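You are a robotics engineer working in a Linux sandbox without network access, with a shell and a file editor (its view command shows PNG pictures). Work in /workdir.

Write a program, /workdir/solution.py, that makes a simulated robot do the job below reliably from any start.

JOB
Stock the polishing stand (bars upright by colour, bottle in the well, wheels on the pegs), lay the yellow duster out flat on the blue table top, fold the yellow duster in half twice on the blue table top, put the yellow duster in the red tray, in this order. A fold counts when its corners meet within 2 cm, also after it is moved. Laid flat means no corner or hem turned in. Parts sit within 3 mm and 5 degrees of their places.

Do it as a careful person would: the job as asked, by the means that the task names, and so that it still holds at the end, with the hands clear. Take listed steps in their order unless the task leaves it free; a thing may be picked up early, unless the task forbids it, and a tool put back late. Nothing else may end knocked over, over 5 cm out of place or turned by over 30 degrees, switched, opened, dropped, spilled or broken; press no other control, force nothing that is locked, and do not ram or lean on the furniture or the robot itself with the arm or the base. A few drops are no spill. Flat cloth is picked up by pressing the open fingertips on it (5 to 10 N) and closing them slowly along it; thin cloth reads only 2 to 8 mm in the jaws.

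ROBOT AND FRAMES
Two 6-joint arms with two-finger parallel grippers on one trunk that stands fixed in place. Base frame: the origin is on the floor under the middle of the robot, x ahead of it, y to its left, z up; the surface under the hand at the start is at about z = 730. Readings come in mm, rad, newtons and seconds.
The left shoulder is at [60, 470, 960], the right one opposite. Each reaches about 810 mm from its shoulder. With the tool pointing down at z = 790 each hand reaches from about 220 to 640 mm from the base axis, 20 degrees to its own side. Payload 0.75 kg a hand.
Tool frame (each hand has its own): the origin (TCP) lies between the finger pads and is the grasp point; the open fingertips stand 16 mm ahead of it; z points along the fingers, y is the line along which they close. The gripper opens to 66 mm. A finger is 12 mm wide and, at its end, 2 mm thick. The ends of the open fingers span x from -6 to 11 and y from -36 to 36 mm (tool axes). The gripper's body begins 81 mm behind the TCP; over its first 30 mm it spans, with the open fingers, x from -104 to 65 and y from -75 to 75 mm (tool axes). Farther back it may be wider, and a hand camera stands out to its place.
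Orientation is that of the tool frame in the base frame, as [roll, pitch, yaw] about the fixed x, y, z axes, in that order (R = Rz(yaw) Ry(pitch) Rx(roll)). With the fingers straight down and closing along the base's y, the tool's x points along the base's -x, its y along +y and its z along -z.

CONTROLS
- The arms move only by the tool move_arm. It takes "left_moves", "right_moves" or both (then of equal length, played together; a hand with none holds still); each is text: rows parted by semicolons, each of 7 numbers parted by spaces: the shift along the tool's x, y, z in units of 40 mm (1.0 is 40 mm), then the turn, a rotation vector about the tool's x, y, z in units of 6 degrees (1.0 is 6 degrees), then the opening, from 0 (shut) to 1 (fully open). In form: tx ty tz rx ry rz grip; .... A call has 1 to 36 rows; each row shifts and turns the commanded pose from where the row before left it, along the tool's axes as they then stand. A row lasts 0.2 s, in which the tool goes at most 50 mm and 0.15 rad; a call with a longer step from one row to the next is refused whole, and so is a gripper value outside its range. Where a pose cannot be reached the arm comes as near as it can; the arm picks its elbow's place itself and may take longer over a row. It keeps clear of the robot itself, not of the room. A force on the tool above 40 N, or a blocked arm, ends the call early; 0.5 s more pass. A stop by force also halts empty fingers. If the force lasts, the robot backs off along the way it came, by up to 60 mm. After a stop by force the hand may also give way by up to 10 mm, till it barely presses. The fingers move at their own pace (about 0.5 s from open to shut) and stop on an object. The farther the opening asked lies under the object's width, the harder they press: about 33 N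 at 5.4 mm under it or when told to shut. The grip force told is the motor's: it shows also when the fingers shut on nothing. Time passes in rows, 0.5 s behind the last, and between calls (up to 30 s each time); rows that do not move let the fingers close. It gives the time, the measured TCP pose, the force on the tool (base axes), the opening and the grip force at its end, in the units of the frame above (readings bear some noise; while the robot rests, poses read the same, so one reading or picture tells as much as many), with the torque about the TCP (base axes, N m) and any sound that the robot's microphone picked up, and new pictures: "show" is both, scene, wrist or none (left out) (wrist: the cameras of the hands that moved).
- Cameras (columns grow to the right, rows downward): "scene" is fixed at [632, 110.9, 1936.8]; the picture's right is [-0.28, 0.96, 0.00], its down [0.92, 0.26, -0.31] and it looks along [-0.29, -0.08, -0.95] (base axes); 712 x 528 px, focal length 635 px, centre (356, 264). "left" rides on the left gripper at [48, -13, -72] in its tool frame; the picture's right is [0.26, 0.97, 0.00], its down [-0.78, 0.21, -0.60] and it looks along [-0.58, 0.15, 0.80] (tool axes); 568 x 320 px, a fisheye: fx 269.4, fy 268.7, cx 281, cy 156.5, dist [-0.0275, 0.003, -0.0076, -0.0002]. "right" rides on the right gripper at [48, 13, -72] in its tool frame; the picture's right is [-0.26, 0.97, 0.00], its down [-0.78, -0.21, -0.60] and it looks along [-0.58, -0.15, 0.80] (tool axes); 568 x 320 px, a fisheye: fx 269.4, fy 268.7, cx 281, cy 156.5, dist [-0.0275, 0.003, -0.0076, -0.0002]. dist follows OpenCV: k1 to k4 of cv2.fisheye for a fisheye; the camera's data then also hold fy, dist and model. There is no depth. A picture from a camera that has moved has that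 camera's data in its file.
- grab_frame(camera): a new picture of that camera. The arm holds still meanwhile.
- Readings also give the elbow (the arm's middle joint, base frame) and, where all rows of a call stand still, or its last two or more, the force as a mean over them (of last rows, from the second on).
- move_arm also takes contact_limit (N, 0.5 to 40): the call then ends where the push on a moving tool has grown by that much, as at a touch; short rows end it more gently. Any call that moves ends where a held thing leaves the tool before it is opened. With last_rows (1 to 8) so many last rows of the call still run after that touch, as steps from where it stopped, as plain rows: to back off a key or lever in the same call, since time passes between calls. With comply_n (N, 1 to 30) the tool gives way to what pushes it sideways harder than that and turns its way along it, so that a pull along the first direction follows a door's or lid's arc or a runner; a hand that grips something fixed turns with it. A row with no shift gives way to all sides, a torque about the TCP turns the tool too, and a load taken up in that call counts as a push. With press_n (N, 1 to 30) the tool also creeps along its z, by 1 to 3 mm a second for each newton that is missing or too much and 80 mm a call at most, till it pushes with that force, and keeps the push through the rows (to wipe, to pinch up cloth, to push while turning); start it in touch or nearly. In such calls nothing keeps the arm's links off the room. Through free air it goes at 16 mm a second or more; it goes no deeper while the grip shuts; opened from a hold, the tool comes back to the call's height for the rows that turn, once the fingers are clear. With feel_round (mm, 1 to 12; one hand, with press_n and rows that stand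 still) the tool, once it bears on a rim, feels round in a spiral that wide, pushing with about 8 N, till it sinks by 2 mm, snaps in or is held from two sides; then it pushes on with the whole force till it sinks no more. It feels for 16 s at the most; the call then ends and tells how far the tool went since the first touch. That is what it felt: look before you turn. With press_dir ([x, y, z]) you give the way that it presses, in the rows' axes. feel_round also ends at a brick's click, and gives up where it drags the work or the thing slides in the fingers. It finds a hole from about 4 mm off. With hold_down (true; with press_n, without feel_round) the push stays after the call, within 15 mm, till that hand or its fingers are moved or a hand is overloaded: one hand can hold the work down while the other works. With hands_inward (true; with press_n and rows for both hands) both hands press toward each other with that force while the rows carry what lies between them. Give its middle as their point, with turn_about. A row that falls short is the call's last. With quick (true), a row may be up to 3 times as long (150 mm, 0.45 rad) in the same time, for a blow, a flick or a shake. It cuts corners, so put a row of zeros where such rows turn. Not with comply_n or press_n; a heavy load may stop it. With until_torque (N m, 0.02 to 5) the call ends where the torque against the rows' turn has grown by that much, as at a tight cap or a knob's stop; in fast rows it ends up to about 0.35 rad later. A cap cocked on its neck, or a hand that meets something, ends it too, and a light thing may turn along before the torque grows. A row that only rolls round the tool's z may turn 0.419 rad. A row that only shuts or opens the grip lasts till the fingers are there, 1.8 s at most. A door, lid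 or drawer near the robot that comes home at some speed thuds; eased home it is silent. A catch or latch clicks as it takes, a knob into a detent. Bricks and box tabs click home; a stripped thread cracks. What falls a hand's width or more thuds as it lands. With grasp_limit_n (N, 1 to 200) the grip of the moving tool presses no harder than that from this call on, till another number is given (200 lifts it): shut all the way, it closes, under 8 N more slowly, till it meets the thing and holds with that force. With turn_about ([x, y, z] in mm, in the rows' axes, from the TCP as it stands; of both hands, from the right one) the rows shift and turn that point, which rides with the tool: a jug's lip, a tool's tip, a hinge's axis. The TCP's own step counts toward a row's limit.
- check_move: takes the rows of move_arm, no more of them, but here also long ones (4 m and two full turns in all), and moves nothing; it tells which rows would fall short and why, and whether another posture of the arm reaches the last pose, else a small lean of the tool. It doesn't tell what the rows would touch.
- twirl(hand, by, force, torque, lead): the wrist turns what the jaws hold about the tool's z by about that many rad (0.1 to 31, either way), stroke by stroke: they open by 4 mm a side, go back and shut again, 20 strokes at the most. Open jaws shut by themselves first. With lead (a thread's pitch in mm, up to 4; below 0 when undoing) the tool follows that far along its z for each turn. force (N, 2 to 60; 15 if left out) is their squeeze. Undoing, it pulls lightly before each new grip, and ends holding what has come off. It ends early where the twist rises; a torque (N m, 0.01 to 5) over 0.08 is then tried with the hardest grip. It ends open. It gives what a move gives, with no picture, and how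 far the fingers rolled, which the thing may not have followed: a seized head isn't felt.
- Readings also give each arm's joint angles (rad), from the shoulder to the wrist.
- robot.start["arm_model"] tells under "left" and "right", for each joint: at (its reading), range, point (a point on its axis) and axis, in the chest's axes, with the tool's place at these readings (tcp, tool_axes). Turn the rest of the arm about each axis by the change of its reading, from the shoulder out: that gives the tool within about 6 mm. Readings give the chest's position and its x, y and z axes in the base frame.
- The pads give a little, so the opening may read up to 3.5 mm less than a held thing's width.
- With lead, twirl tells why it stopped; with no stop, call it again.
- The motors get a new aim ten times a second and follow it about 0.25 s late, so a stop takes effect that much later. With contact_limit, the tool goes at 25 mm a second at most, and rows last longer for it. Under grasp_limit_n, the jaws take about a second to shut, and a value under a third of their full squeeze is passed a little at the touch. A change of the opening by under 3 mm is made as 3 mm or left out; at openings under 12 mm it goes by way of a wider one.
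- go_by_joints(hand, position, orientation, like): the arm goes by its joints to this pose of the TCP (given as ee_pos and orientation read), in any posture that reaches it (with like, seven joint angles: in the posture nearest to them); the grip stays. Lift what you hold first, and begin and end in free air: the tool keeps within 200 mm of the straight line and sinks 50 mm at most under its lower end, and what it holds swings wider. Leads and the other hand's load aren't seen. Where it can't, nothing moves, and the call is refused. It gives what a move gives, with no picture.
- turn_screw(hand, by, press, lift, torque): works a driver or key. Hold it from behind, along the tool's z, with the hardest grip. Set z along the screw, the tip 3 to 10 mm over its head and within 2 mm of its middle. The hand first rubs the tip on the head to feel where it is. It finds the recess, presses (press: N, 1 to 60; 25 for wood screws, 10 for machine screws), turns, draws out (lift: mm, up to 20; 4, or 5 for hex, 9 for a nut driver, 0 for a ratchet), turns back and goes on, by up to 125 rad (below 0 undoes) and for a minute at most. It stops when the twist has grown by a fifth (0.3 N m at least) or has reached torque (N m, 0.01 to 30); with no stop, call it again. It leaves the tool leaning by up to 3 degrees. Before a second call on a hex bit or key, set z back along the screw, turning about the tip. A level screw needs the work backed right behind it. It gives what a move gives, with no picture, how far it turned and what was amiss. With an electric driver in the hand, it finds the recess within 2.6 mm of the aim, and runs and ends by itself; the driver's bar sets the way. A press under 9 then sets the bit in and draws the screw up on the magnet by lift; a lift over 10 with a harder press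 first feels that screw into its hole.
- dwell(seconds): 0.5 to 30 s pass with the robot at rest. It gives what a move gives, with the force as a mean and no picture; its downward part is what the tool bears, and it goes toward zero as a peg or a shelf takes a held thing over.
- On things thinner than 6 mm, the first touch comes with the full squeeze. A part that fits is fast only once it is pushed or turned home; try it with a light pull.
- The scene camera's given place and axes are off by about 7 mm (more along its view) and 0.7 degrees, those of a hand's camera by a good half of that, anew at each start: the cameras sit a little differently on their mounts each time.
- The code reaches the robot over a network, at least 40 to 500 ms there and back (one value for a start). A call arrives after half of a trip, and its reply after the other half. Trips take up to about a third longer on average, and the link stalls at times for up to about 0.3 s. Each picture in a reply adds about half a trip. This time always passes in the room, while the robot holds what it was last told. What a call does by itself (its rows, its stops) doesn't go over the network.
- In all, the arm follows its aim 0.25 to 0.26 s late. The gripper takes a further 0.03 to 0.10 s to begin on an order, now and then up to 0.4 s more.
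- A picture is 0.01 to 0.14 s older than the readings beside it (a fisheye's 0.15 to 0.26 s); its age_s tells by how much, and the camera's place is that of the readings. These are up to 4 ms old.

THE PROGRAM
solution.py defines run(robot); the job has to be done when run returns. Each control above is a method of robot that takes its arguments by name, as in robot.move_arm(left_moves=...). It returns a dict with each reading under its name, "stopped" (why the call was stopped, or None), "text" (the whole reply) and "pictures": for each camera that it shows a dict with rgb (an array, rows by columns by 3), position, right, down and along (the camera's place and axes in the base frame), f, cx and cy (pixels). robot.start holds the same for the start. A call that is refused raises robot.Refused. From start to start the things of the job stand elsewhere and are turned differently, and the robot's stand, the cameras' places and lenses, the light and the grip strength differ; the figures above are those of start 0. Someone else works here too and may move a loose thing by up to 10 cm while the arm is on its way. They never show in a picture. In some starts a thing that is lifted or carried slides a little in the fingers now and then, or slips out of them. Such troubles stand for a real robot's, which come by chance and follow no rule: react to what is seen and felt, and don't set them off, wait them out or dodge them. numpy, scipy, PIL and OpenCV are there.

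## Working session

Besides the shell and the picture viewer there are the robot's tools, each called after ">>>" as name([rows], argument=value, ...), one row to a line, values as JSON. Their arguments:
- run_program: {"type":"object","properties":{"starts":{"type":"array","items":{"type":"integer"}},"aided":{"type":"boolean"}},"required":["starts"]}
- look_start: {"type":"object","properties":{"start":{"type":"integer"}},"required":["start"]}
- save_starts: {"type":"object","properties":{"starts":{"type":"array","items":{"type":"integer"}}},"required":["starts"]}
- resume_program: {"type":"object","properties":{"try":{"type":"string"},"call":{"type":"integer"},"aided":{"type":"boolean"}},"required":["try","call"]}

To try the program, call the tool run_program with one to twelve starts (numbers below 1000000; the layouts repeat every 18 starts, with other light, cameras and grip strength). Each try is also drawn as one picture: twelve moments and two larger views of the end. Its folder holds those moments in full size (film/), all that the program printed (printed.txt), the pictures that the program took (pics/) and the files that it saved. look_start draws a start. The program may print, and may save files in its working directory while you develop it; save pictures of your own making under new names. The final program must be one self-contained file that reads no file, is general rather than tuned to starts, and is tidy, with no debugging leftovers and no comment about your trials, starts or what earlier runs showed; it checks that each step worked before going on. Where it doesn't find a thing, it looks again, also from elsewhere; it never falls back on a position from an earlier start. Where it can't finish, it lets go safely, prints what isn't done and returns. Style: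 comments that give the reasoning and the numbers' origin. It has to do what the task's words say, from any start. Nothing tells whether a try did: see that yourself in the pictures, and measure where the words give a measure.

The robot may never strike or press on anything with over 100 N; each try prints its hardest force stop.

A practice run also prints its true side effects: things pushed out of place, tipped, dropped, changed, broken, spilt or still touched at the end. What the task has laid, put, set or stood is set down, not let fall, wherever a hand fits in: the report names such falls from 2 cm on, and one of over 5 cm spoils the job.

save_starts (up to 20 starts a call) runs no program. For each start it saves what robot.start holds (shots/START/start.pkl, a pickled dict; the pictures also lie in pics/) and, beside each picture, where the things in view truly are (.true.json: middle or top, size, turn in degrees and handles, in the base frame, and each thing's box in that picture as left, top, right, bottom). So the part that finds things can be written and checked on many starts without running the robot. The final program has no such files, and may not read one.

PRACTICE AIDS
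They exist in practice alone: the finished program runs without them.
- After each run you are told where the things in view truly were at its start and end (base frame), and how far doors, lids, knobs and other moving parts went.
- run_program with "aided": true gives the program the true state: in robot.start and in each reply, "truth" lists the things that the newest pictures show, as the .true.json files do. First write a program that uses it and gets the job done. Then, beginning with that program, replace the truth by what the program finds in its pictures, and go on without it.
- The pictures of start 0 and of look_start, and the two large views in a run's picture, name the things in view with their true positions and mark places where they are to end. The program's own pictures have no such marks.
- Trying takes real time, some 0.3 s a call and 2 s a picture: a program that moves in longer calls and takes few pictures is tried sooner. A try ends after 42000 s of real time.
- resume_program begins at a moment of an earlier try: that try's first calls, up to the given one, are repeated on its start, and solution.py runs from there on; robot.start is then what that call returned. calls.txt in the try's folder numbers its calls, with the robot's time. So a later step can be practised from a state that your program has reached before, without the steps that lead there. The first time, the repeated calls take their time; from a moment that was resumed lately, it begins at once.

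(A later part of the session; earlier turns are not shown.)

View /workdir/v/a.png

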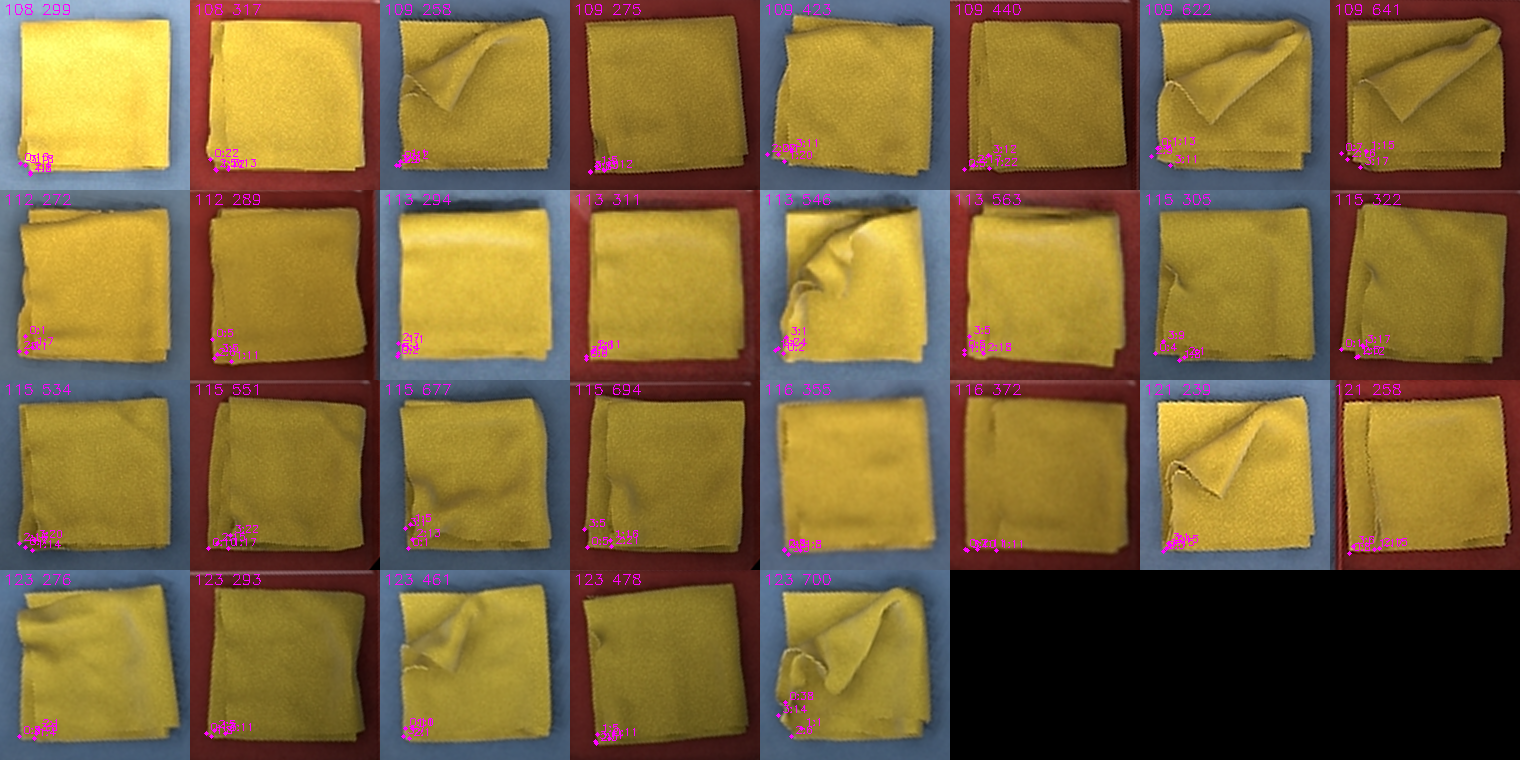

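```bash
cd /workdir/sim && cat cl.py rig.py | cut -c1-260; sed -n 14,15p r1.py | cut -c150-500
```

```text
"""my own rough model of the duster (numpy, guessed parameters) and two floating hands; mm, vertex mass 1"""
import os; os.environ['OMP_NUM_THREADS']=os.environ['OPENBLAS_NUM_THREADS']='1'
import sys; sys.path.insert(0,'/workdir/dev')
import numpy as np, time, cv2, scipy.sparse as sp
from scipy.spatial.transform import Rotation
N=13; NV=N*N; G=9810.
def cr(u,v): return u[:,[1,2,0]]*v[:,[2,0,1]]-u[:,[2,0,1]]*v[:,[1,2,0]]
def dot(u,v): return np.einsum('ij,ij->i',u,v)
FV=np.array([(x,side*out,16-up) for side in (1,-1) for up in (0,75) for x in (-1.4-0.19*up,8.2+0.15*up) for out in (0,2+0.45*up)]); FS=np.repeat([1,-1],8)
FQ=[(0,1,3,2),(0,2,6,4),(1,3,7,5),(0,1,5,4),(2,3,7,6)]
FT=np.array([t for a,b,c,d in FQ for t in ((a,b,c),(a,c,d))]); FE=np.array([(0,1),(1,3),(3,2),(2,0),(0,4),(1,5),(2,6),(3,7)])
DEF=dict(dt=0.0008,mut=0.4,muc=0.5,muf=1.0,c=22.,yld=45.,tray=(400,425),ks=0.25,kd=0.25,kc=1.,air=0.5,b=0.,thick=2.5)
class Sim:
    def __init__(s,**k):
        P=s.P={**DEF,**k}; h=292/(N-1); g=(np.arange(N)-6)*h; s.x0=np.array([(x,y,0) for x in g for y in g])/1000
        s.tri=np.array([t for i in range(N-1) for j in range(N-1) for a in [i*N+j] for t in ((a,a+N,a+N+1),(a,a+N+1,a+1))]); E={}
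        for t in s.tri:
            for i in range(3): E[t[i],t[(i+1)%3]]=t[(i+2)%3]
        s.H=np.array([(a,b,c,E[b,a]) for (a,b),c in E.items() if a<b and (b,a) in E]); s.E=np.array(sorted({tuple(sorted(e)) for e in E})); ne=len(s.E)
        s.D=sp.csr_matrix((np.tile([-1.,1],ne),s.E.ravel(),np.arange(ne+1)*2),(ne,NV)); s.DT=s.D.T.tocsr(); s.L0=np.linalg.norm(s.D@s.x0,axis=1)*1000; s.L=s.L0.copy()
        s.ke=np.where(s.L0>h*1.1,P['kd'],P['ks'])
        L=np.linalg.norm(s.x0[s.H[:,0]]-s.x0[s.H[:,1]],axis=1)*1000; s.k=P['c']**3*G/h**2*L*L/(h*h)*2*P['dt']**2; s.rest=np.zeros(len(L)); s.th=np.zeros(len(L)); s.idx=(s.H.T[:,:,None]*3+np.arange(3)).ravel()
        tx,ty=P['tray']; rim=np.array([(tx+a*102.5,ty+b*102.5,z) for z in (-5,24) for a,b in ((1,1),(-1,1),(-1,-1),(1,-1))]); o=NV+32
        s.x=np.vstack([s.x0*1000,np.zeros((32,3)),rim]); s.v=np.zeros_like(s.x)      # v: mm per step
        s.AT=np.vstack([s.tri,*[FT+NV+8*i for i in range(4)],[(o+a,o+b,o+c) for i in range(4) for j in [(i+1)%4] for a,b,c in ((i,j,j+4),(i,j+4,i+4))]])
        s.AE=np.vstack([s.E,*[FE+NV+8*i for i in range(4)],[(o+4+i,o+4+(i+1)%4) for i in range(4)]]); V=np.arange(len(s.x))
        s.okVT=~(V[:,None,None]==s.AT).any(2)&((V[:,None]<NV)|(s.AT[:,0]<NV))
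        s.okEE=~(s.E[:,None,:,None]==s.AE[None,:,None,:]).any((2,3))&(np.arange(ne)[:,None]<np.arange(len(s.AE)))
        s.aim={}; s.ext={}; s.kick=0; s.pins={}; s.ids=np.zeros(0,int); s.n=s.T=np.zeros((0,3)); s.xb=None; s.count=0; s.TT=np.zeros((NV,2)); s.fb=0
        for n,y in (('left',1),('right',-1)): s.put(n,np.array([0,1000.*y,500]),np.eye(3),66)
    def X(s): return s.x[:NV].copy()
    def setX(s,X): s.x[:NV]=X; s.v[:]=0; s.xb=None; s.L=np.linalg.norm(s.D@X,axis=1)
    def bend(s):
        a,b,c,d=(s.x[s.H[:,i]] for i in range(4)); e=b-a; ca=c-a; da=d-a; n1=cr(e,ca); n2=cr(da,e); l2=dot(e,e); l=np.sqrt(l2)
        th=np.arctan2(dot(cr(n2,n1),e)/l,dot(n1,n2)); dth=(th-s.th+np.pi)%(2*np.pi)-np.pi; s.th=th=s.th+dth
        y=np.radians(s.P['yld']); s.rest=np.clip(s.rest,np.minimum(th,3.1)-y,np.maximum(th,-3.1)+y)
        T=-s.k*(th-s.rest+s.P['b']*th+dth*1.5+6*(th-th.clip(-3.04,3.04)))
        g1=n1*(T*l/np.maximum(dot(n1,n1),5e4))[:,None]; g2=n2*(T*l/np.maximum(dot(n2,n2),5e4))[:,None]; gb=-(dot(ca,e)/l2)[:,None]*g1-(dot(da,e)/l2)[:,None]*g2
        s.fb=np.bincount(s.idx,np.concatenate([-g1-g2-gb,gb,g1,g2]).ravel(),3*NV).reshape(-1,3)-s.v[:NV]*s.P['air']*s.P['dt']; s.fb[:,2]-=G*s.P['dt']**2*(1-s.kick)
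    def broad(s):
        x=s.x.astype(np.float32); s.xb=s.x.copy(); m=7; T=x[s.AT]; lo,hi=T.min(1)-m,T.max(1)+m; ok=s.okVT.copy()
        for k in range(3): ok&=(x[:,None,k]>lo[:,k])&(x[:,None,k]<hi[:,k])
        s.vt=np.nonzero(ok); T=x[s.AE]; lo,hi=T.min(1)-m/2,T.max(1)+m/2; ok=s.okEE.copy(); ne=len(s.E)
        for k in range(3): ok&=(hi[:ne,None,k]>lo[:,k])&(lo[:ne,None,k]<hi[:,k])
        i,j=np.nonzero(ok); a=x[s.E[i,0]]; u=x[s.E[i,1]]-a; c=x[s.AE[j,0]]; w=x[s.AE[j,1]]-c; r=a-c; A,B,C,D,E=dot(u,u),dot(u,w),dot(w,w),dot(u,r),dot(w,r)
        p=((B*E-C*D)/(A*C-B*B+1)).clip(0,1); q=((B*p+E)/C).clip(0,1); p=((B*q-D)/A).clip(0,1); d=r+p[:,None]*u-q[:,None]*w; k=dot(d,d)<m*m; s.ee=i[k],j[k]
    def narrow(s):
        x=s.x
        if s.xb is None or np.abs(x-s.xb).max()>3.5: s.broad()
        i,j=s.vt; t=s.AT[j]; a=x[t[:,0]]; u=x[t[:,1]]-a; w=x[t[:,2]]-a; r=x[i]-a; A,B,C,D,E=dot(u,u),dot(u,w),dot(w,w),dot(u,r),dot(w,r); det=A*C-B*B+1e-6
        p=(C*D-B*E)/det; q=(A*E-B*D)/det; k=np.flatnonzero((p>-.02)&(q>-.02)&(p+q<1.02)); p,q=p[k],q[k]
        I1=np.c_[i[k],t[k]]; W1=np.c_[np.ones(len(k)),p+q-1,-p,-q]; n1=cr(u[k],w[k]); id1=i[k]*1000+j[k]
        i,j=s.ee; a=x[s.E[i,0]]; u=x[s.E[i,1]]-a; c=x[s.AE[j,0]]; w=x[s.AE[j,1]]-c; r=a-c; A,B,C,D,E=dot(u,u),dot(u,w),dot(w,w),dot(u,r),dot(w,r); det=A*C-B*B+1e-6
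        p=(B*E-C*D)/det; q=(A*E-B*D)/det; k=np.flatnonzero((p>0)&(p<1)&(q>0)&(q<1)&(det>0.06*A*C)); p,q=p[k],q[k]
        I=np.vstack([I1,np.c_[s.E[i[k]],s.AE[j[k]]]]); W=np.vstack([W1,np.c_[1-p,p,q-1,-q]]); n=np.vstack([n1,cr(u[k],w[k])]); ids=np.r_[id1,1000000+i[k]*1000+j[k]]
        n/=np.sqrt(dot(n,n))[:,None]+1e-9; gap=dot(n,np.einsum('ij,ijk->ik',W,x[I])); sign=np.sign(gap); T=np.zeros_like(n)
        if len(s.ids):
            at=np.searchsorted(s.ids,ids).clip(0,len(s.ids)-1); old=s.ids[at]==ids; sign[old]=np.sign(dot(s.n[at[old]],n[old])); T[old]=s.T[at[old]]
        gap*=sign; k=(gap<5)&(gap>-2.5); I,W=I[k],W[k]; s.n=(n*sign[:,None])[k]; s.ids=ids[k]; s.T=T[k]; rigid=(I>=NV).any(1)
        s.W=sp.csr_matrix((W.ravel(),I.ravel(),np.arange(len(I)+1)*4),(len(I),len(x))); s.WT=s.W.T
        s.thick=np.where(rigid,1.0,s.P['thick']); s.mu=np.where((I>=NV+32).any(1),s.P['mut'],np.where(rigid,s.P['muf'],s.P['muc']))
        aW=np.abs(W)*(I<NV); load=np.bincount(I.ravel(),(aW*aW.sum(1)[:,None]).ravel(),len(x)); s.kk=np.minimum(0.2,0.9/(load[I].max(1,initial=0)+1e-6))[:,None]
    def step(s):
        P=s.P; x,v=s.x,s.v; s.count+=1
        if s.xb is None or s.count>=s.next: s.narrow(); s.next=s.count+int(np.clip(1.2/(np.abs(v).max()+1e-6),3,24))
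        if s.count%3==0: s.bend()
        e=s.D@x[:NV]; L=np.sqrt(dot(e,e)); dl=L-s.L0; f=s.fb-s.DT@(e*((s.ke*np.maximum(dl,dl*P['kc'])+0.08*(L-s.L))/L)[:,None]); s.L=L
        if len(s.ids):
            u=s.W@v; un=dot(u,s.n); pen=s.thick-dot(s.W@x,s.n); Nf=np.maximum(0,pen-0.5*un)*(pen>0); ut=u-un[:,None]*s.n; T=s.T+ut
            T*=np.minimum(1,s.mu*Nf/(np.sqrt(dot(T,T))+1e-12))[:,None]; f+=(s.WT@(s.kk*(Nf[:,None]*s.n-1.5*T+0.5*s.T)))[:NV]; s.T=T
        pen=1.25-x[:NV,2]; Nf=np.maximum(0,pen-0.7*v[:NV,2])*(pen>0); T=s.TT+v[:NV,:2]; T*=np.minimum(1,P['mut']*Nf/(np.hypot(T[:,0],T[:,1])+1e-12))[:,None]; f[:,2]+=0.25*Nf; f[:,:2]-=0.15*(1.7*T-0.7*s.TT); s.TT=T
        v[:NV]+=f
        for n,(vs,W,Wi,A) in s.pins.items():
            h=s.sl(n); v[vs]+=(Wi@(0.25*(A@x[h]-W@x[vs])+0.6*(A@v[h]-W@v[vs]))).clip(-1.5,1.5)
        x+=v
    def sl(s,n): o=NV+16*(n=='right'); return slice(o,o+16)
    def fix(s,n,items):
        if not items: s.pins.pop(n,None); return
        vs=np.unique([s.tri[t] for t,*_ in items]); W=np.zeros((len(items),len(vs))); A=np.zeros((len(items),16))
        for i,(t,b,loc,side) in enumerate(items):
            W[i,np.searchsorted(vs,s.tri[t])]=b
            for k,sd in enumerate((1,-1)): A[i,8*k:8*k+8]=np.r_[loc,1]@np.linalg.pinv(np.c_[FV[8*k:8*k+8],np.ones(8)])*(0.5 if side==0 else side==sd)
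        s.pins[n]=vs,W,W.T@np.linalg.inv(W@W.T+0.05*np.eye(len(W))),A
    def cast(s,o,u):
        """(distance, triangle, weights) of the layers on a line"""
        T=s.X()[s.tri]; A=np.stack([T[:,1]-T[:,0],T[:,2]-T[:,0],np.tile(-u,(len(T),1))],2); ok=np.abs(np.linalg.det(A))>1; A[~ok]=np.eye(3)
        r=np.linalg.solve(A,(o-T[:,0])[...,None])[...,0]; hit=ok&(r[:,0]>=0)&(r[:,1]>=0)&(r[:,:2].sum(1)<1)
        return sorted([(r[t,2],t,(1-r[t,0]-r[t,1],r[t,0],r[t,1])) for t in np.flatnonzero(hit)],key=lambda h:h[0])
    def under(s,n,p,R,w):
        out=[]
        for side in (1,-1):
            for x in (-1.4,8.2):
                o=p+R@(x,side*(w/2+1),16); o[2]=0; out.append((side,o,s.cast(o,np.array([0,0,1.]))))
        return out
    def clamp(s,n):
        p,R,w=s.hand(n); items=[]; layers=0; s.ext.pop(n,0)
        for x,z in ((-1.4,14),(8.2,14),(3.4,6),(3.4,-2),(11,-12)):
            hits=[h for h in s.cast(p+R@(x,0,z),R[:,1]) if abs(h[0])<w/2+3]; layers=max(layers,len(hits))
            items+=[(t,b,(x,(i-(len(hits)-1)/2)*2.4,z),0) for i,(_,t,b) in enumerate(hits)]
        s.fix(n,items); return layers
    def hand(s,n): a=s.aim[n]; return a[0]*1000,a[1],a[2]*1000
    def verts(s,p,R,w,n=None): return (FV+np.outer(FS*w/2,(0,1,0))+np.outer(2.5*(FS==s.ext.get(n,0)),(0,0,1)))@R.T+p
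    def put(s,n,p,R,w): s.aim[n]=[p/1000,R.copy(),w/1000]; s.x[s.sl(n)]=s.verts(p,R,w); s.v[s.sl(n)]=0; s.xb=None
    def row(s,goals,T=0.2):
        m=max(1,round(T/0.04)); k=int(T/m/s.P['dt']); was={n:s.verts(*s.hand(n),n) for n in s.aim}
        for n,(p,R,w) in goals.items(): s.aim[n]=[p/1000,R.copy(),w/1000]
        for j in range(m):
            for n in s.aim: s.v[s.sl(n)]=(was[n]+(j+1)/m*(s.verts(*s.hand(n),n)-was[n])-s.x[s.sl(n)])/k*(0.27 if s.lag and n in s.pins else 1)
            s.next=0
            for i in range(k): s.step()
        s.v[NV:]=0
    lag=False
    def save(s): return dict(x=s.X(),rest=s.rest.copy(),th=s.th.copy())
    def load(s,S): s.setX(S['x']); s.rest=S['rest'].copy(); s.th=S['th'].copy(); s.pins={}; s.ids=np.zeros(0,int)
    def corners(s): return s.X()[[0,N*(N-1),N*N-1,N-1]]
"""the program's own motions on the model"""
from cl import *
from dry import *
import lib,dry
Z=np.array([0,0,730.])
def cloth_truth(*a): pass
lib.cloth_truth=cloth_truth
def outline(X,tri):
    im=np.zeros((1000,900),np.uint8)
    for t in tri: cv2.fillConvexPoly(im,np.rint((X[t,:2]+(0,300))*8).astype(np.int32),1,shift=3)
    P=gaussian_filter1d(max(cv2.findContours(im,cv2.RETR_EXTERNAL,cv2.CHAIN_APPROX_NONE)[0],key=len)[:,0]-(0,300.),2.0,axis=0,mode='wrap')
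    if cross(P,np.roll(P,-1,0)).sum()<0: P=P[::-1]
    c=Cloth.__new__(Cloth); a=np.r_[0,np.cumsum(norm(P-np.roll(P,-1,0)))]
    c.outline=np.array([np.interp(np.arange(0,a[-1],STEP),a[:-1],x) for x in P.T]).T; c.area=cross(P,np.roll(P,-1,0)).sum()/2
    c.middle=mask_pixels(im).mean(0)-(0,300); c.free=np.ones(len(c.outline),bool); return c
def draw(s,X=None,az=35,el=28,scale=1.5,centre=None,size=(420,300),hands=True):
    X=s.X() if X is None else X; c=(X.min(0)+X.max(0))/2 if centre is None else centre; e=np.array([np.cos(az*DEG)*np.cos(el*DEG),np.sin(az*DEG)*np.cos(el*DEG),np.sin(el*DEG)]); r=unit(np.cross(UP,e)); u=np.cross(e,r)
    pr=lambda P:np.c_[(P-c)@r*scale+size[0]/2,-(P-c)@u*scale+size[1]/2,(P-c)@e]; V=pr(X); im=np.full((size[1],size[0],3),(120,140,170),np.uint8); zb=np.full(im.shape[:2],-1e9); L=unit(np.array([.3,-.4,.85]))
    for t in s.tri:
        A=V[t]; x0,y0=np.floor(A[:,:2].min(0)).astype(int).clip(0); x1,y1=np.minimum(np.ceil(A[:,:2].max(0)).astype(int)+1,size); M=np.c_[A[:,:2],np.ones(3)]
        if x1<=x0 or y1<=y0 or abs(np.linalg.det(M))<1: continue
        yy,xx=np.mgrid[y0:y1,x0:x1]; b=np.dstack([xx,yy,np.ones_like(xx)])@np.linalg.inv(M); z=b@A[:,2]; m=(b.min(2)>=-1e-6)&(z>zb[y0:y1,x0:x1])
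        n=unit(np.cross(X[t[1]]-X[t[0]],X[t[2]]-X[t[0]])); col=np.array((250,215,60) if n@e>0 else (250,150,70))*(0.62+0.38*(n@L)*np.sign(n@e))
        zb[y0:y1,x0:x1][m]=z[m]; im[y0:y1,x0:x1][m]=(col*np.where(b.min(2)[m]<0.025,0.8,1)[:,None]).astype(np.uint8)
    for k,i in enumerate([0,N*(N-1),N*N-1,N-1]): q=tuple(V[i,:2].astype(int).tolist()); cv2.circle(im,q,2,(255,0,255),-1); cv2.putText(im,str(k),(q[0]+3,q[1]),0,.35,(120,0,120),1)
    for n in s.aim if hands else ():
        p,R,w=s.hand(n)
        for side in (1,-1): cv2.polylines(im,[pr(p+np.array([(-9,side*w/2,-24),(-1.4,side*w/2,16),(8.2,side*w/2,16),(14,side*w/2,-24)])@R.T)[:,:2].astype(np.int32)],False,(0,0,0),1)
    return im
class Rig:
    def __init__(r,ck='109_start54/ck236.pkl',**k):
        w=r.w=restore('/workdir/runs/'+ck); s=r.s=Sim(tray=w.tray.p[:2],**k); r.held={}; r.film=[]; r.every=0; r.count=0; r.view={}
        w.play=r.play; w.hold_still=r.still; w.press=r.press; w.fly=r.fly; w.park=r.park; w.duster=lambda h=0: outline(s.X(),s.tri); w.look=lambda *a:None; w.rig=r
    def flat(r,turn=0,yaw=0.,shift=(0,0),seed=0,noise=0.):
        s=r.s; s.setX(s.x0*1000@rot_z(turn*np.pi/2+yaw).T+(*(r.w.bed+shift),1.3)); s.rest=np.random.default_rng(seed).normal(0,noise*DEG,len(s.rest)); s.th[:]=0; r.park(); s.row({},0.3)
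    def crease(r,corner,kind,angle):
        """a set that makes a corner stand up"""
        s=r.s; ij=np.array(np.divmod(s.H[:,:2],N)).transpose(1,2,0); d=np.abs(ij-[(0,0),(N-1,0),(N-1,N-1),(0,N-1)][corner]); k=d.sum(2)
        if corner%2: s.rest[(k==kind).all(1)]=angle*DEG
        else: s.rest[(d.max(2)==kind).all(1)]=0.8*angle*DEG; s.rest[(d[...,0]==d[...,1]).all(1)&(d.max((1,2))<=kind)]=0*angle*DEG
    def snap(r,**k): r.film.append(draw(r.s,**{**r.view,**k}))
    def park(r,*arms):
        for a in arms or r.w.arms: r.s.put(a.name,np.array([0,1000. if a.name=='left' else -1000,500]),DOWN,66); a.width=a.opening=66; r.s.pins.pop(a.name,None); r.held.pop(a.name,None)
    def fly(r,arm,goal,opening=None,**k):
        arm.width=arm.opening=arm.opening if opening is None else opening; r.s.put(arm.name,goal.p-Z,goal.R,arm.width); arm.read_q=arm.solve(goal)-arm.offset
    def press(r,arm,force,way):
        s,n,P=r.s,arm.name,arm.pose; w=s.hand(n)[2]; U=s.under(n,P.p-Z,P.R,w); tipz=[(P.p-Z+P.R@(x,side*(w/2+1),16))[2] for side in (1,-1) for x in (-1.4,8.2)]
        if n in r.held: U=[(side,o,[h for h in hits if h[0]<z+1]) for (side,o,hits),z in zip(U,tipz)]
        gaps=np.array([z-(1+1.5*len(h) if h else 0) for z,(_,_,h) in zip(tipz,U)]); P=P.raised(-gaps.min()); gaps-=gaps.min()
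        items=[(t,b,P.R.T@(o+(0,0,1.2+1.9*i)-P.p+Z)-(0,side*w/2,0),side) for k,(side,o,hits) in enumerate(U) if gaps[k//2*2:k//2*2+2].min()<1.6 for i,(_,t,b) in enumerate(hits) if r.all_layers or i==len(hits)-1]
        for k in (0,2):
            if not U[k][2] and not U[k+1][2]: s.ext[n]=U[k][0]
        s.row({n:(P.p-Z,P.R,s.aim[n][2]*1000)},0.15); s.fix(n,items); s.row({},0.1); arm.read_q=arm.solve(P)-arm.offset; r.held.pop(n,None)
    all_layers=True
    def still(r,openings,rows=1,**o): r.play({a:[a.pose]*rows for a in openings},{a:np.resize(v,rows) for a,v in openings.items()},pressing=True)
    def play(r,paths,openings=None,pressing=False,**o):
        s=r.s; count=max(map(len,paths.values())); s.lag=not pressing and not openings and all(a.name in r.held for a in paths)
        for a in paths:
            if not pressing and a.name not in r.held: s.pins.pop(a.name,None)
        for i in range(count):
            goals={}; shut=[]
            for a,path in paths.items():
                P=path[min(i,len(path)-1)]; ws=np.atleast_1d((openings or {}).get(a,a.opening)); wd=ws[min(i,len(ws)-1)]; n=a.name
                if wd>0 and n in r.held: r.held.pop(n); s.pins.pop(n,None)
                if wd==0 and a.opening>0: shut.append(a)
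                a.opening=wd; a.width=wd if n not in r.held else a.width; goals[n]=(P.p-Z,P.R,8. if a in shut else r.held.get(n,wd)); a.read_q=a.solve(P)-a.offset
            idle=not s.pins and np.abs(s.v).max()<30*s.P['dt'] and all(g[0][2]-25>s.X()[:,2].max() and s.hand(n)[0][2]-25>s.X()[:,2].max() for n,g in goals.items())
            if idle:
                for n,g in goals.items(): s.put(n,*g)
                continue
            s.kick=0
            for a in paths:
                if pressing and i<2 and a.name in s.pins and a.name not in r.held and goals[a.name][2]<s.hand(a.name)[2]:
                    p,R,wd=s.hand(a.name); L=(s.X()-p)@R; s.kick=s.kick+25*((np.abs(L[:,0]-3.4)<26)&(np.abs(L[:,1])<wd/2-10))
            s.row(goals); s.kick=0
            for a in shut:
                k=s.clamp(a.name); a.width=1+1.3*k if k else 0; r.held[a.name]=2.5*k+0.5; s.aim[a.name][2]=r.held[a.name]/1000
            r.count+=1
            if r.every and r.count%r.every==0: r.snap()
        if s.lag: s.row({},0.5); s.lag=False
    def report(r,tag=''):
        r.park(); r.s.row({},0.4); c=r.w.duster(); m,ahead,size=c.frame(); C=r.s.corners(); local=np.c_[(C[:,:2]-m)@np.array([ahead,left_of(ahead)]).T,C[:,2]]
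        g=[(round(norm(C[i]-C[j])),round(norm((C[i]-C[j])[:2]))) for i in range(4) for j in range(i) if norm(C[i]-C[j])<120]
        print('=',tag,np.round(local).astype(int).tolist(),'top',round(r.s.X()[:,2].max()),'GAP',g if len(g)<3 else np.max(g,0),np.round(size),'t %.0f'%(time.time()-T0),flush=True); return c
T0=time.time()
```

```bash
cd /workdir && cp -r src src_old13 && cat build.py | head -30; cd sim && cat > r2.py <<'E'
"""scoop on the model"""
from r1 import *
import os
def packet(k):
    r,P=strip(k,'163_start121/ck230.pkl'); f='st/pk%d.pkl'%k
    if not os.path.exists(f):
        with contextlib.redirect_stdout(io.StringIO()): r.w.fold_second(r.w.duster())
        r.park(); r.s.row({},0.4); pickle.dump(r.s.save(),open(f,'wb'))
    r.s.load(pickle.load(open(f,'rb'))); r.s.row({},0.1); return r,P
def ends(r):
    X=r.s.X(); F=r.F; return [round(np.mean(X[(F[:,1]>140)&(sd*F[:,0]>20),1])-np.mean(X[(F[:,1]<-140)&(sd*F[:,0]>20),1])) for sd in (-1,1)]
def section(r,y0):
    X=r.s.X(); F=r.F; im=np.full((130,260,3),255,np.uint8); pr=lambda P:np.c_[(P[:,1]-y0)*2+190,125-P[:,2]*2].astype(np.int32)
    for sd,col in ((-1,(200,0,0)),(1,(0,0,200))):
        i=np.flatnonzero(np.abs(F[:,0]-sd*73)<2); i=i[np.argsort(F[i,1])]; cv2.polylines(im,[pr(X[i])],False,col,1,cv2.LINE_AA); cv2.circle(im,tuple(pr(X[i])[6].tolist()),3,col,-1)
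    p,R,w=r.s.hand('left')
    for side in (1,-1): cv2.polylines(im,[pr(p+np.array([(3,side*w/2,-24),(3,side*w/2,16),(3,side*(w/2+2),16),(3,side*(w/2+20),-24)])@R.T)],False,(0,0,0),1)
    return im
if __name__=='__main__':
    film=[]
    for k in eval(sys.argv[1]):
        r,P=packet(k); w=r.w; y0=r.s.X()[:,1].max(); r.every=1; log=[]
        def snap(): r.film.append(section(r,y0)); log.append(ends(r))
        r.snap=snap; snap()
        try:
            with contextlib.redirect_stdout(io.StringIO()): w.into_tray(w.duster())
        except Lost: print('lost')
        print(P,log[0],log[8:22:2],log[-1],time.time()-T0); film+=[r.film[i] for i in (0,8,11,13,15,17)]
    show(film,6,1,out='/workdir/v/%s.png'%sys.argv[2])
E
(python3 r2.py "range(0,8,2)" a > a.txt 2>&1 &) ; python3 r2.py "range(5,12,2)" b; sleep 3; cat a.txt
```

```text
import sys,glob,re
parts=sorted(glob.glob('/workdir/src/*.py'))
txt='\n\n'.join(open(p).read().strip('\n')+'\n' for p in parts)
open('/workdir/dev/lib.py','w').write(txt)
if len(sys.argv)>1:
    txt+='\n\n'+open('/workdir/dev/debug.py').read()+'\n\n'+open(sys.argv[1]).read()
else:
    txt='\n'.join(l for l in txt.split('\n') if not (l.endswith('# dbg') or re.match(r'\s*(note|cloth_truth|checkpoint|spy_corner)\(',l)))
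    compile(txt,'solution','exec')
open('/workdir/solution.py','w').write(txt)
{'c': 15, 'yld': 85, 'mut': 0.83, 'muc': 0.83, 'b': 0.0, 'thick': 2.2} [16, 20] [[16, 20], [15, 20], [16, 20], [17, 20], [18, 21], [19, 22], [32, 33]] [85, 45] 18.13960838317871
{'c': 16, 'yld': 85, 'mut': 0.77, 'muc': 0.77, 'b': 0.0, 'thick': 2.2} [17, 16] [[17, 16], [17, 16], [17, 16], [18, 17], [17, 17], [26, 26], [26, 26]] [58, 46] 37.231932640075684
{'c': 17, 'yld': 85, 'mut': 0.85, 'muc': 0.85, 'b': 0.0, 'thick': 2.2} [1, 2] [[1, 2], [1, 1], [1, 1], [1, 1], [0, 1], [3, 2], [10, 5]] [100, 79] 57.36981797218323
{'c': 18, 'yld': 85, 'mut': 0.59, 'muc': 0.59, 'b': 0.0, 'thick': 2.2} [4, 2] [[3, 2], [3, 2], [3, 2], [2, 1], [2, 1], [1, 1], [0, 1]] [67, 15] 75.98126673698425
{'c': 13, 'yld': 85, 'mut': 0.77, 'muc': 0.77, 'b': 0.0, 'thick': 2.2} [16, 1] [[15, 1], [15, 1], [15, 1], [15, 1], [13, 0], [20, 0], [20, -1]] [60, 24] 18.874600648880005
{'c': 14, 'yld': 85, 'mut': 0.64, 'muc': 0.64, 'b': 0.0, 'thick': 2.2} [5, 2] [[5, 1], [4, 1], [4, 1], [4, 1], [2, 0], [4, 0], [7, -1]] [50, 19] 37.37838816642761
{'c': 15, 'yld': 85, 'mut': 0.88, 'muc': 0.88, 'b': 0.0, 'thick': 2.2} [6, 1] [[5, 1], [4, 1], [4, 1], [4, 1], [1, 0], [7, 0], [7, -1]] [45, 10] 57.963752031326294
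{'c': 16, 'yld': 85, 'mut': 0.74, 'muc': 0.74, 'b': 0.0, 'thick': 2.2} [5, 2] [[4, 1], [4, 1], [4, 1], [1, 0], [3, 0], [5, 0], [5, -1]] [40, 7] 78.52994275093079
```

```bash
cd /workdir && python3 -c "
import cv2,numpy as np
cv2.imwrite('v/a.png',np.vstack([cv2.imread('v/a.png'),cv2.imread('v/b.png')]))"
```

```text
(no output)
```

View /workdir/v/a.png

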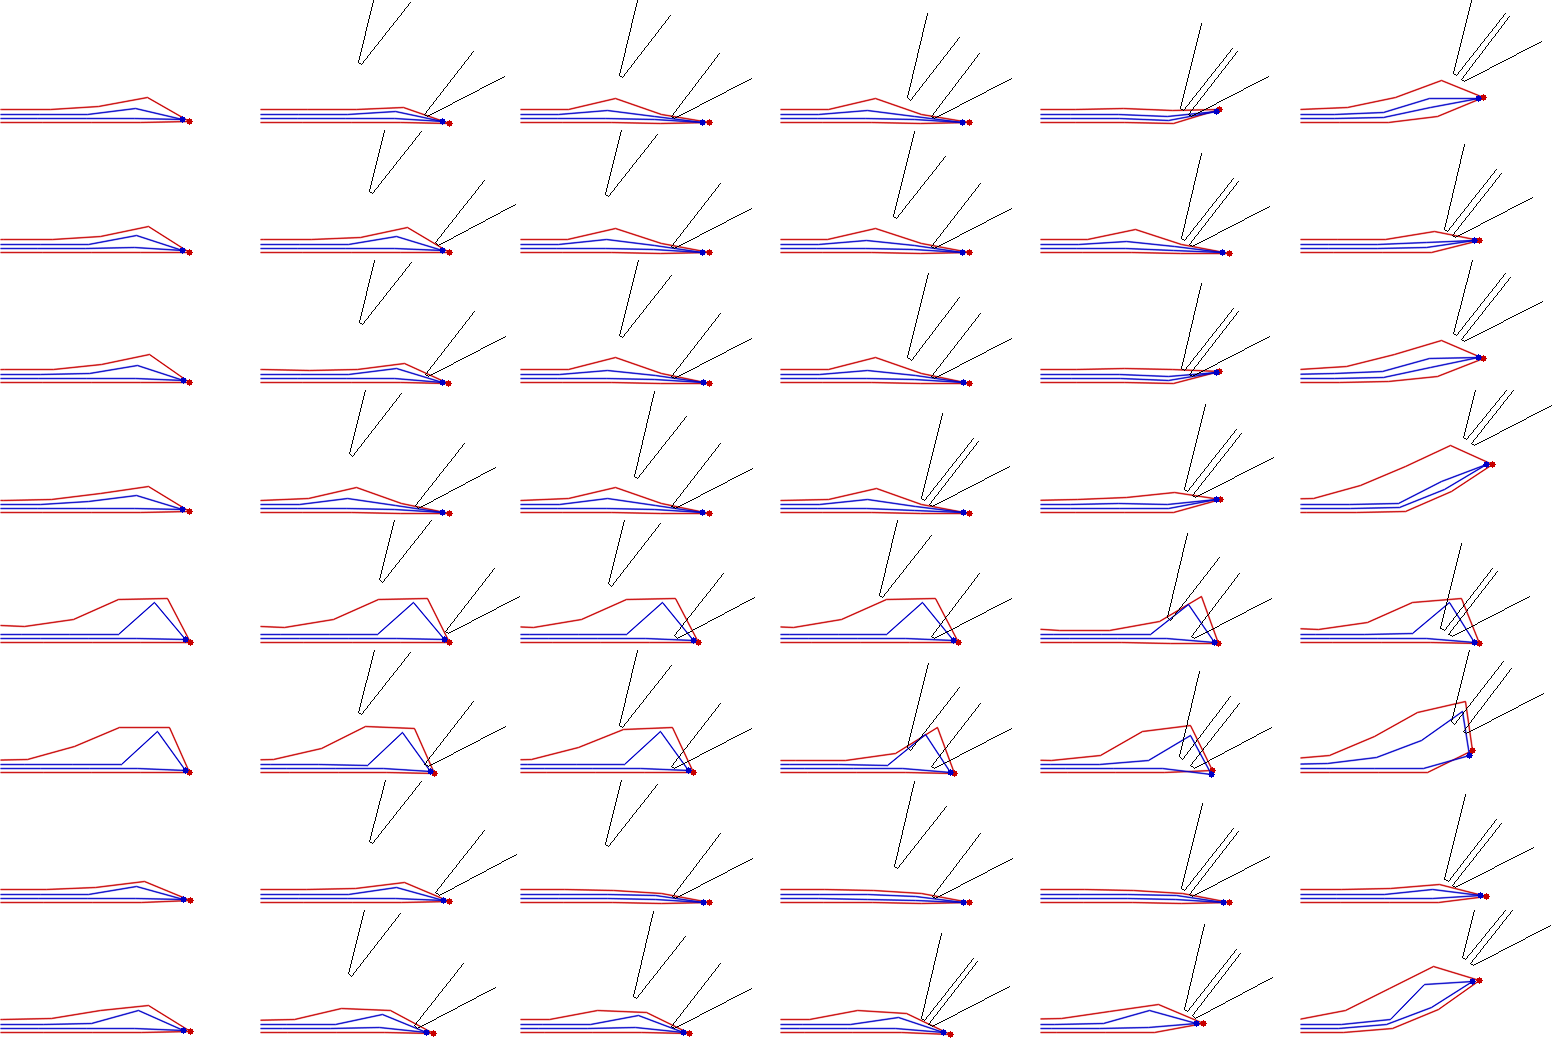

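```bash
cd /workdir && cat src/45_room.py; grep -n "TRAY" src/30_world.py src/20_vision.py | head -20; grep -n "def park" -A32 src/30_world.py; grep -n "def look" -A22 src/30_world.py; cat dev/dry.py | cut -c1-220
```

```text
# ---------------------------------------------------------------- keeping the hand clear

TIP_X = 3.4                             # the middle of the fingertips along the tool's x
FLIGHT = 105.0                          # over the table; the tallest thing, the bottle in its well, is 86


def spaced(*ranges):
    return np.array(list(itertools.product(*(np.linspace(a, b, int((b - a) / 14) + 2) if b > a else [a]
                                             for a, b in ranges))))


# The gripper's body as described, and a box round the camera.
HAND_BODY = np.vstack([spaced((-104, 65), (-75, 75), (-81, -81)), spaced((30, 72), (-34, 34), (-61, -61)),
                       spaced((72, 72), (-34, 34), (-110, -75)), spaced((65, 65), (-75, 75), (-125, -95)),
                       spaced((-104, -104), (-40, 40), (-125, -95)), spaced((45, 45), (-40, 40), (-200, -140))])


def hand_points(width):
    """Points on the hand in the tool frame. The fingers widen and thicken from their tips on."""
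    fingers = [(x, side * (width / 2 + out), TIP - up) for up in range(0, 76, 6) for side in (-1, 1)
               for x in (-1.4 - 0.19 * up, 8.2 + 0.15 * up) for out in (0.0, 2 + 0.6 * up)]
    return np.vstack([fingers, HAND_BODY])


class Columns:
    """Obstacles as upright columns: (pose, half sizes, rounding, top over the table) each."""

    def __init__(self, columns):
        self.middles = np.array([pose.p[:2] for pose, *_ in columns])
        self.turns = np.exp(-1j * np.array([pose.yaw for pose, *_ in columns]))
        self.halves, self.radii, self.tops = (np.array([column[k] for column in columns], float) for k in (1, 2, 3))

    def clearance(self, points):
        local = ((points[:, None, :2] - self.middles) @ (1, 1j)) * self.turns
        dx, dy = np.abs(local.real) - self.halves[:, 0], np.abs(local.imag) - self.halves[:, 1]
        aside = np.hypot(dx.clip(0), dy.clip(0)) + np.maximum(dx, dy).clip(None, 0) - self.radii
        over = points[:, 2:] - TABLE_Z - self.tops
        return (np.hypot(aside.clip(0), over.clip(0)) + np.maximum(aside, over).clip(None, 0)).min()


class Pilot(Finder):
    """Moves the hands between the things."""

    def obstacles(self, but=None):
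        stand = self.stand
        columns = [(on_table(PLATFORM_X - 500, 0), (500, 590), 0, PLATFORM_Z - TABLE_Z),
                   (self.table * Pose((TABLE_HALF[0] + 470, 0, 0)), (500, 2000), 0, 2000),    # the wall's rails
                   (stand * Pose((np.mean(RACK[:2]), np.mean(RACK[2:]), 0)),
                    (np.ptp(RACK[:2]) / 2, np.ptp(RACK[2:]) / 2), 0, RACK_TOP),
                   (stand * Pose((*WELL, 0)), (0, 0), WELL_RADIUS, RACK_TOP)]
        columns += [(stand * Pose((*peg, 0)), (0, 0), 5, PEG_TOP) for peg in PEGS]
        columns += [(self.tray * Pose(R=rot_z(k * np.pi / 2)) * Pose((TRAY_HALF - 3, 0, 0)), (3, TRAY_HALF), 0, TRAY_RIM)
                    for k in range(4)]
        for part in self.loose + self.seated:
            if part is but:
                continue
            top = part.points[:, 2].max() - TABLE_Z
            if part.upright and part.kind != "bar":
                columns.append((part.pose, (0, 0), SHAPES[part.kind][:, 0].max(), top))
            else:
                (x, y), size, angle = cv2.minAreaRect(part.points[:, :2].astype(np.float32))
                columns.append((on_table(x, y, angle * DEG), np.divide(size, 2), 0, top))
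        return Columns(columns)

    def fly(self, arm, goal, load=np.zeros((0, 3)), opening=None, but=None):
        """Swing to a goal, by the lowest arc that keeps the hand and its load (tool frame) clear."""
        columns, here = self.obstacles(but), arm.pose
        points = np.vstack([hand_points(max(arm.width, opening or 0)), load])
        enough = min(15.0, columns.clearance(here(points)) - 3, columns.clearance(goal(points)) - 3)
        ways = []
        for height in (0, FLIGHT + 10, FLIGHT + 50, FLIGHT + 100):
            a, b = (pose.raised(max(0.0, TABLE_Z + height - pose(points)[:, 2].min())) for pose in (here, goal))
            path = (line(here, a) if a.p[2] > here.p[2] else []) + arm.swing(b, a)
            path += line(b, goal) if b.p[2] > goal.p[2] else []
            ways.append((min(columns.clearance(pose(points)) for pose in path), path))
            if ways[-1][0] > enough:
                break
        return self.play({arm: max(ways, key=lambda way: way[0])[1]}, None if opening is None else {arm: opening})
src/30_world.py:218:                    note("STRAYED", arm.name)
210:    def park(self, *arms):
211-        """Beside the shoulders the hands hide nothing of the table from above."""
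212-        paths = {}
213-        for arm in arms or self.arms:
214-            outward = np.sign(arm.shoulder[1])
215-            goal = Pose(arm.shoulder + (215, outward * 170, 10), hand_turn(outward * 20 * DEG))
216-            for pose in (goal, arm.pose.toward(goal, 0.5).raised(100), arm.pose.raised(100)):
217-                if arm.strayed:
218-                    note("STRAYED", arm.name)
219-                    self.regain_posture(arm, pose)
220-            if norm(arm.pose.p - goal.p) > 40:
221-                paths[arm] = arm.swing(goal)
222-        if paths and not self.play(paths):
223-            for arm in paths:
224-                was = arm.aim_R  # dbg
225-                arm.find_aim()
226-                if norm(rotvec(was @ arm.aim_R.T)) > 0.015: note("AIM", arm.name, rotvec(was @ arm.aim_R.T) * 1000)  # dbg
227-
228-    def blue_middle(self, view):
229-        """The table's middle by the blue in the scene camera's picture, good to 1 cm. The platform may hide the
230-        near edge, so the distance is taken from the far one, of which the last 9 mm don't show as blue."""
231-        blue = blobs((norm(view.chroma - view.reference) < 0.09) & view.clear, 5000)
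232-        if not blue:
233-            return None
234-        low, high = np.percentile(view.lift(mask_pixels(grown(blue[0], -2)), 0), (1, 99), axis=0)
235-        return high[0] + 9 - TABLE_HALF[0], (low[1] + high[1]) / 2
236-
237-    def find_table_and_stand(self, view):
238-        """First places of both in the scene camera's picture. True if they are found."""
239-        def best_of(edges, trials, blur):
240-            return max(trials, key=lambda t: edge_score(view, on_table(*t).inv() * view.pose, edges, blur))
241-
242-        middle = self.blue_middle(view)
114:    def look(self, arm=None):
115-        """A new picture from an arm's camera, or from the scene camera."""
116-        name = arm.name if arm else "scene"
117-        picture = self.robot.grab_frame(camera=name)["pictures"][name]
118-        read_q = arm.read_q if arm else None
119-        view = View(picture, self.camera_pose(arm, read_q, self.errors))
120-        view.arm, view.read_q = arm, read_q
121-        if arm:
122-            rows, columns = np.indices(view.clear.shape)
123-            view.clear = np.hypot(columns - view.lens.centre[0], rows - view.lens.centre[1]) < 265   # the lens's rim
124-            for body in finger_bodies(arm.width):
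125-                view.cover(arm.pose(body), 3)
126-        else:
127-            for body in arm_bodies(self.left) + arm_bodies(self.right):
128-                view.cover(body, 0)
129-            view.cover(box_points(-240, PLATFORM_X, -590, 590, PLATFORM_Z - 60, PLATFORM_Z), 0)
130-        if name not in self.references:
131-            self.references[name] = view.table_chroma(self.over_table(view.spots(), -10))
132-        view.reference = self.references[name]
133-        return view
134-
135-    def over_table(self, points, margin=0.0):
136-        """Which points lie over the blue top, widened by `margin`; till that is found, right ahead."""
"""dry run helpers: restore a checkpoint with a fake robot that follows paths exactly"""
from off import *
import types
def restore(path):
    w=Folder.__new__(Folder); w.left=Arm.__new__(Arm); w.right=Arm.__new__(Arm); w.arms=(w.left,w.right); w.sightings=[]
    class U(pickle.Unpickler):
        def persistent_load(s,i): return Pose(i[1],i[2]) if i[0]=='Pose' else getattr(w,i[1]) if i[0]=='Arm' else Part(i[1],Pose(i[2],i[3])) if i[0]=='Part' else None
    d=U(open(path,'rb')).load(); w.__dict__.update(d['w'])
    for k,v in d['arms'].items(): getattr(w,k).__dict__.update(v)
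    for a in w.arms: a.senses = np.where([1, 0, 0, 1, 0, 1], -np.sign(a.shoulder[1]), 1); a.strayed = False
    w.truth=d['truth']; w.log=[]
    def play(paths,openings=None,pressing=False,**o):
        for arm,path in paths.items():
            qs=np.array([arm.q]+[arm.solve(p) for p in path]); jump=np.abs(np.diff(qs,axis=0)).max()
            if jump>0.5: print('   JUMP',arm.name,jump.round(2))
            arm.read_q=arm.solve(path[-1])-arm.offset
            if openings and arm in openings: arm.width=arm.opening=max(2.5,np.atleast_1d(openings[arm])[-1])
        w.log.append(paths)
    def still(openings,rows=1,**o):
        for arm,v in openings.items(): arm.width=arm.opening=max(2.5,np.atleast_1d(v)[-1])
    w.play=play; w.hold_still=still; w.press=lambda arm,f,way: play({arm:[arm.pose.raised(-9)]})
    return w
def note(*a):
    if a[0] not in ('pressed','pinched') or (a[0]=='pressed' and VERB): print('  ',*[('%.2f'%x if isinstance(x,float) else x) for x in a])
VERB=False
lib.note=note
import traceback; lib.traceback=traceback
```

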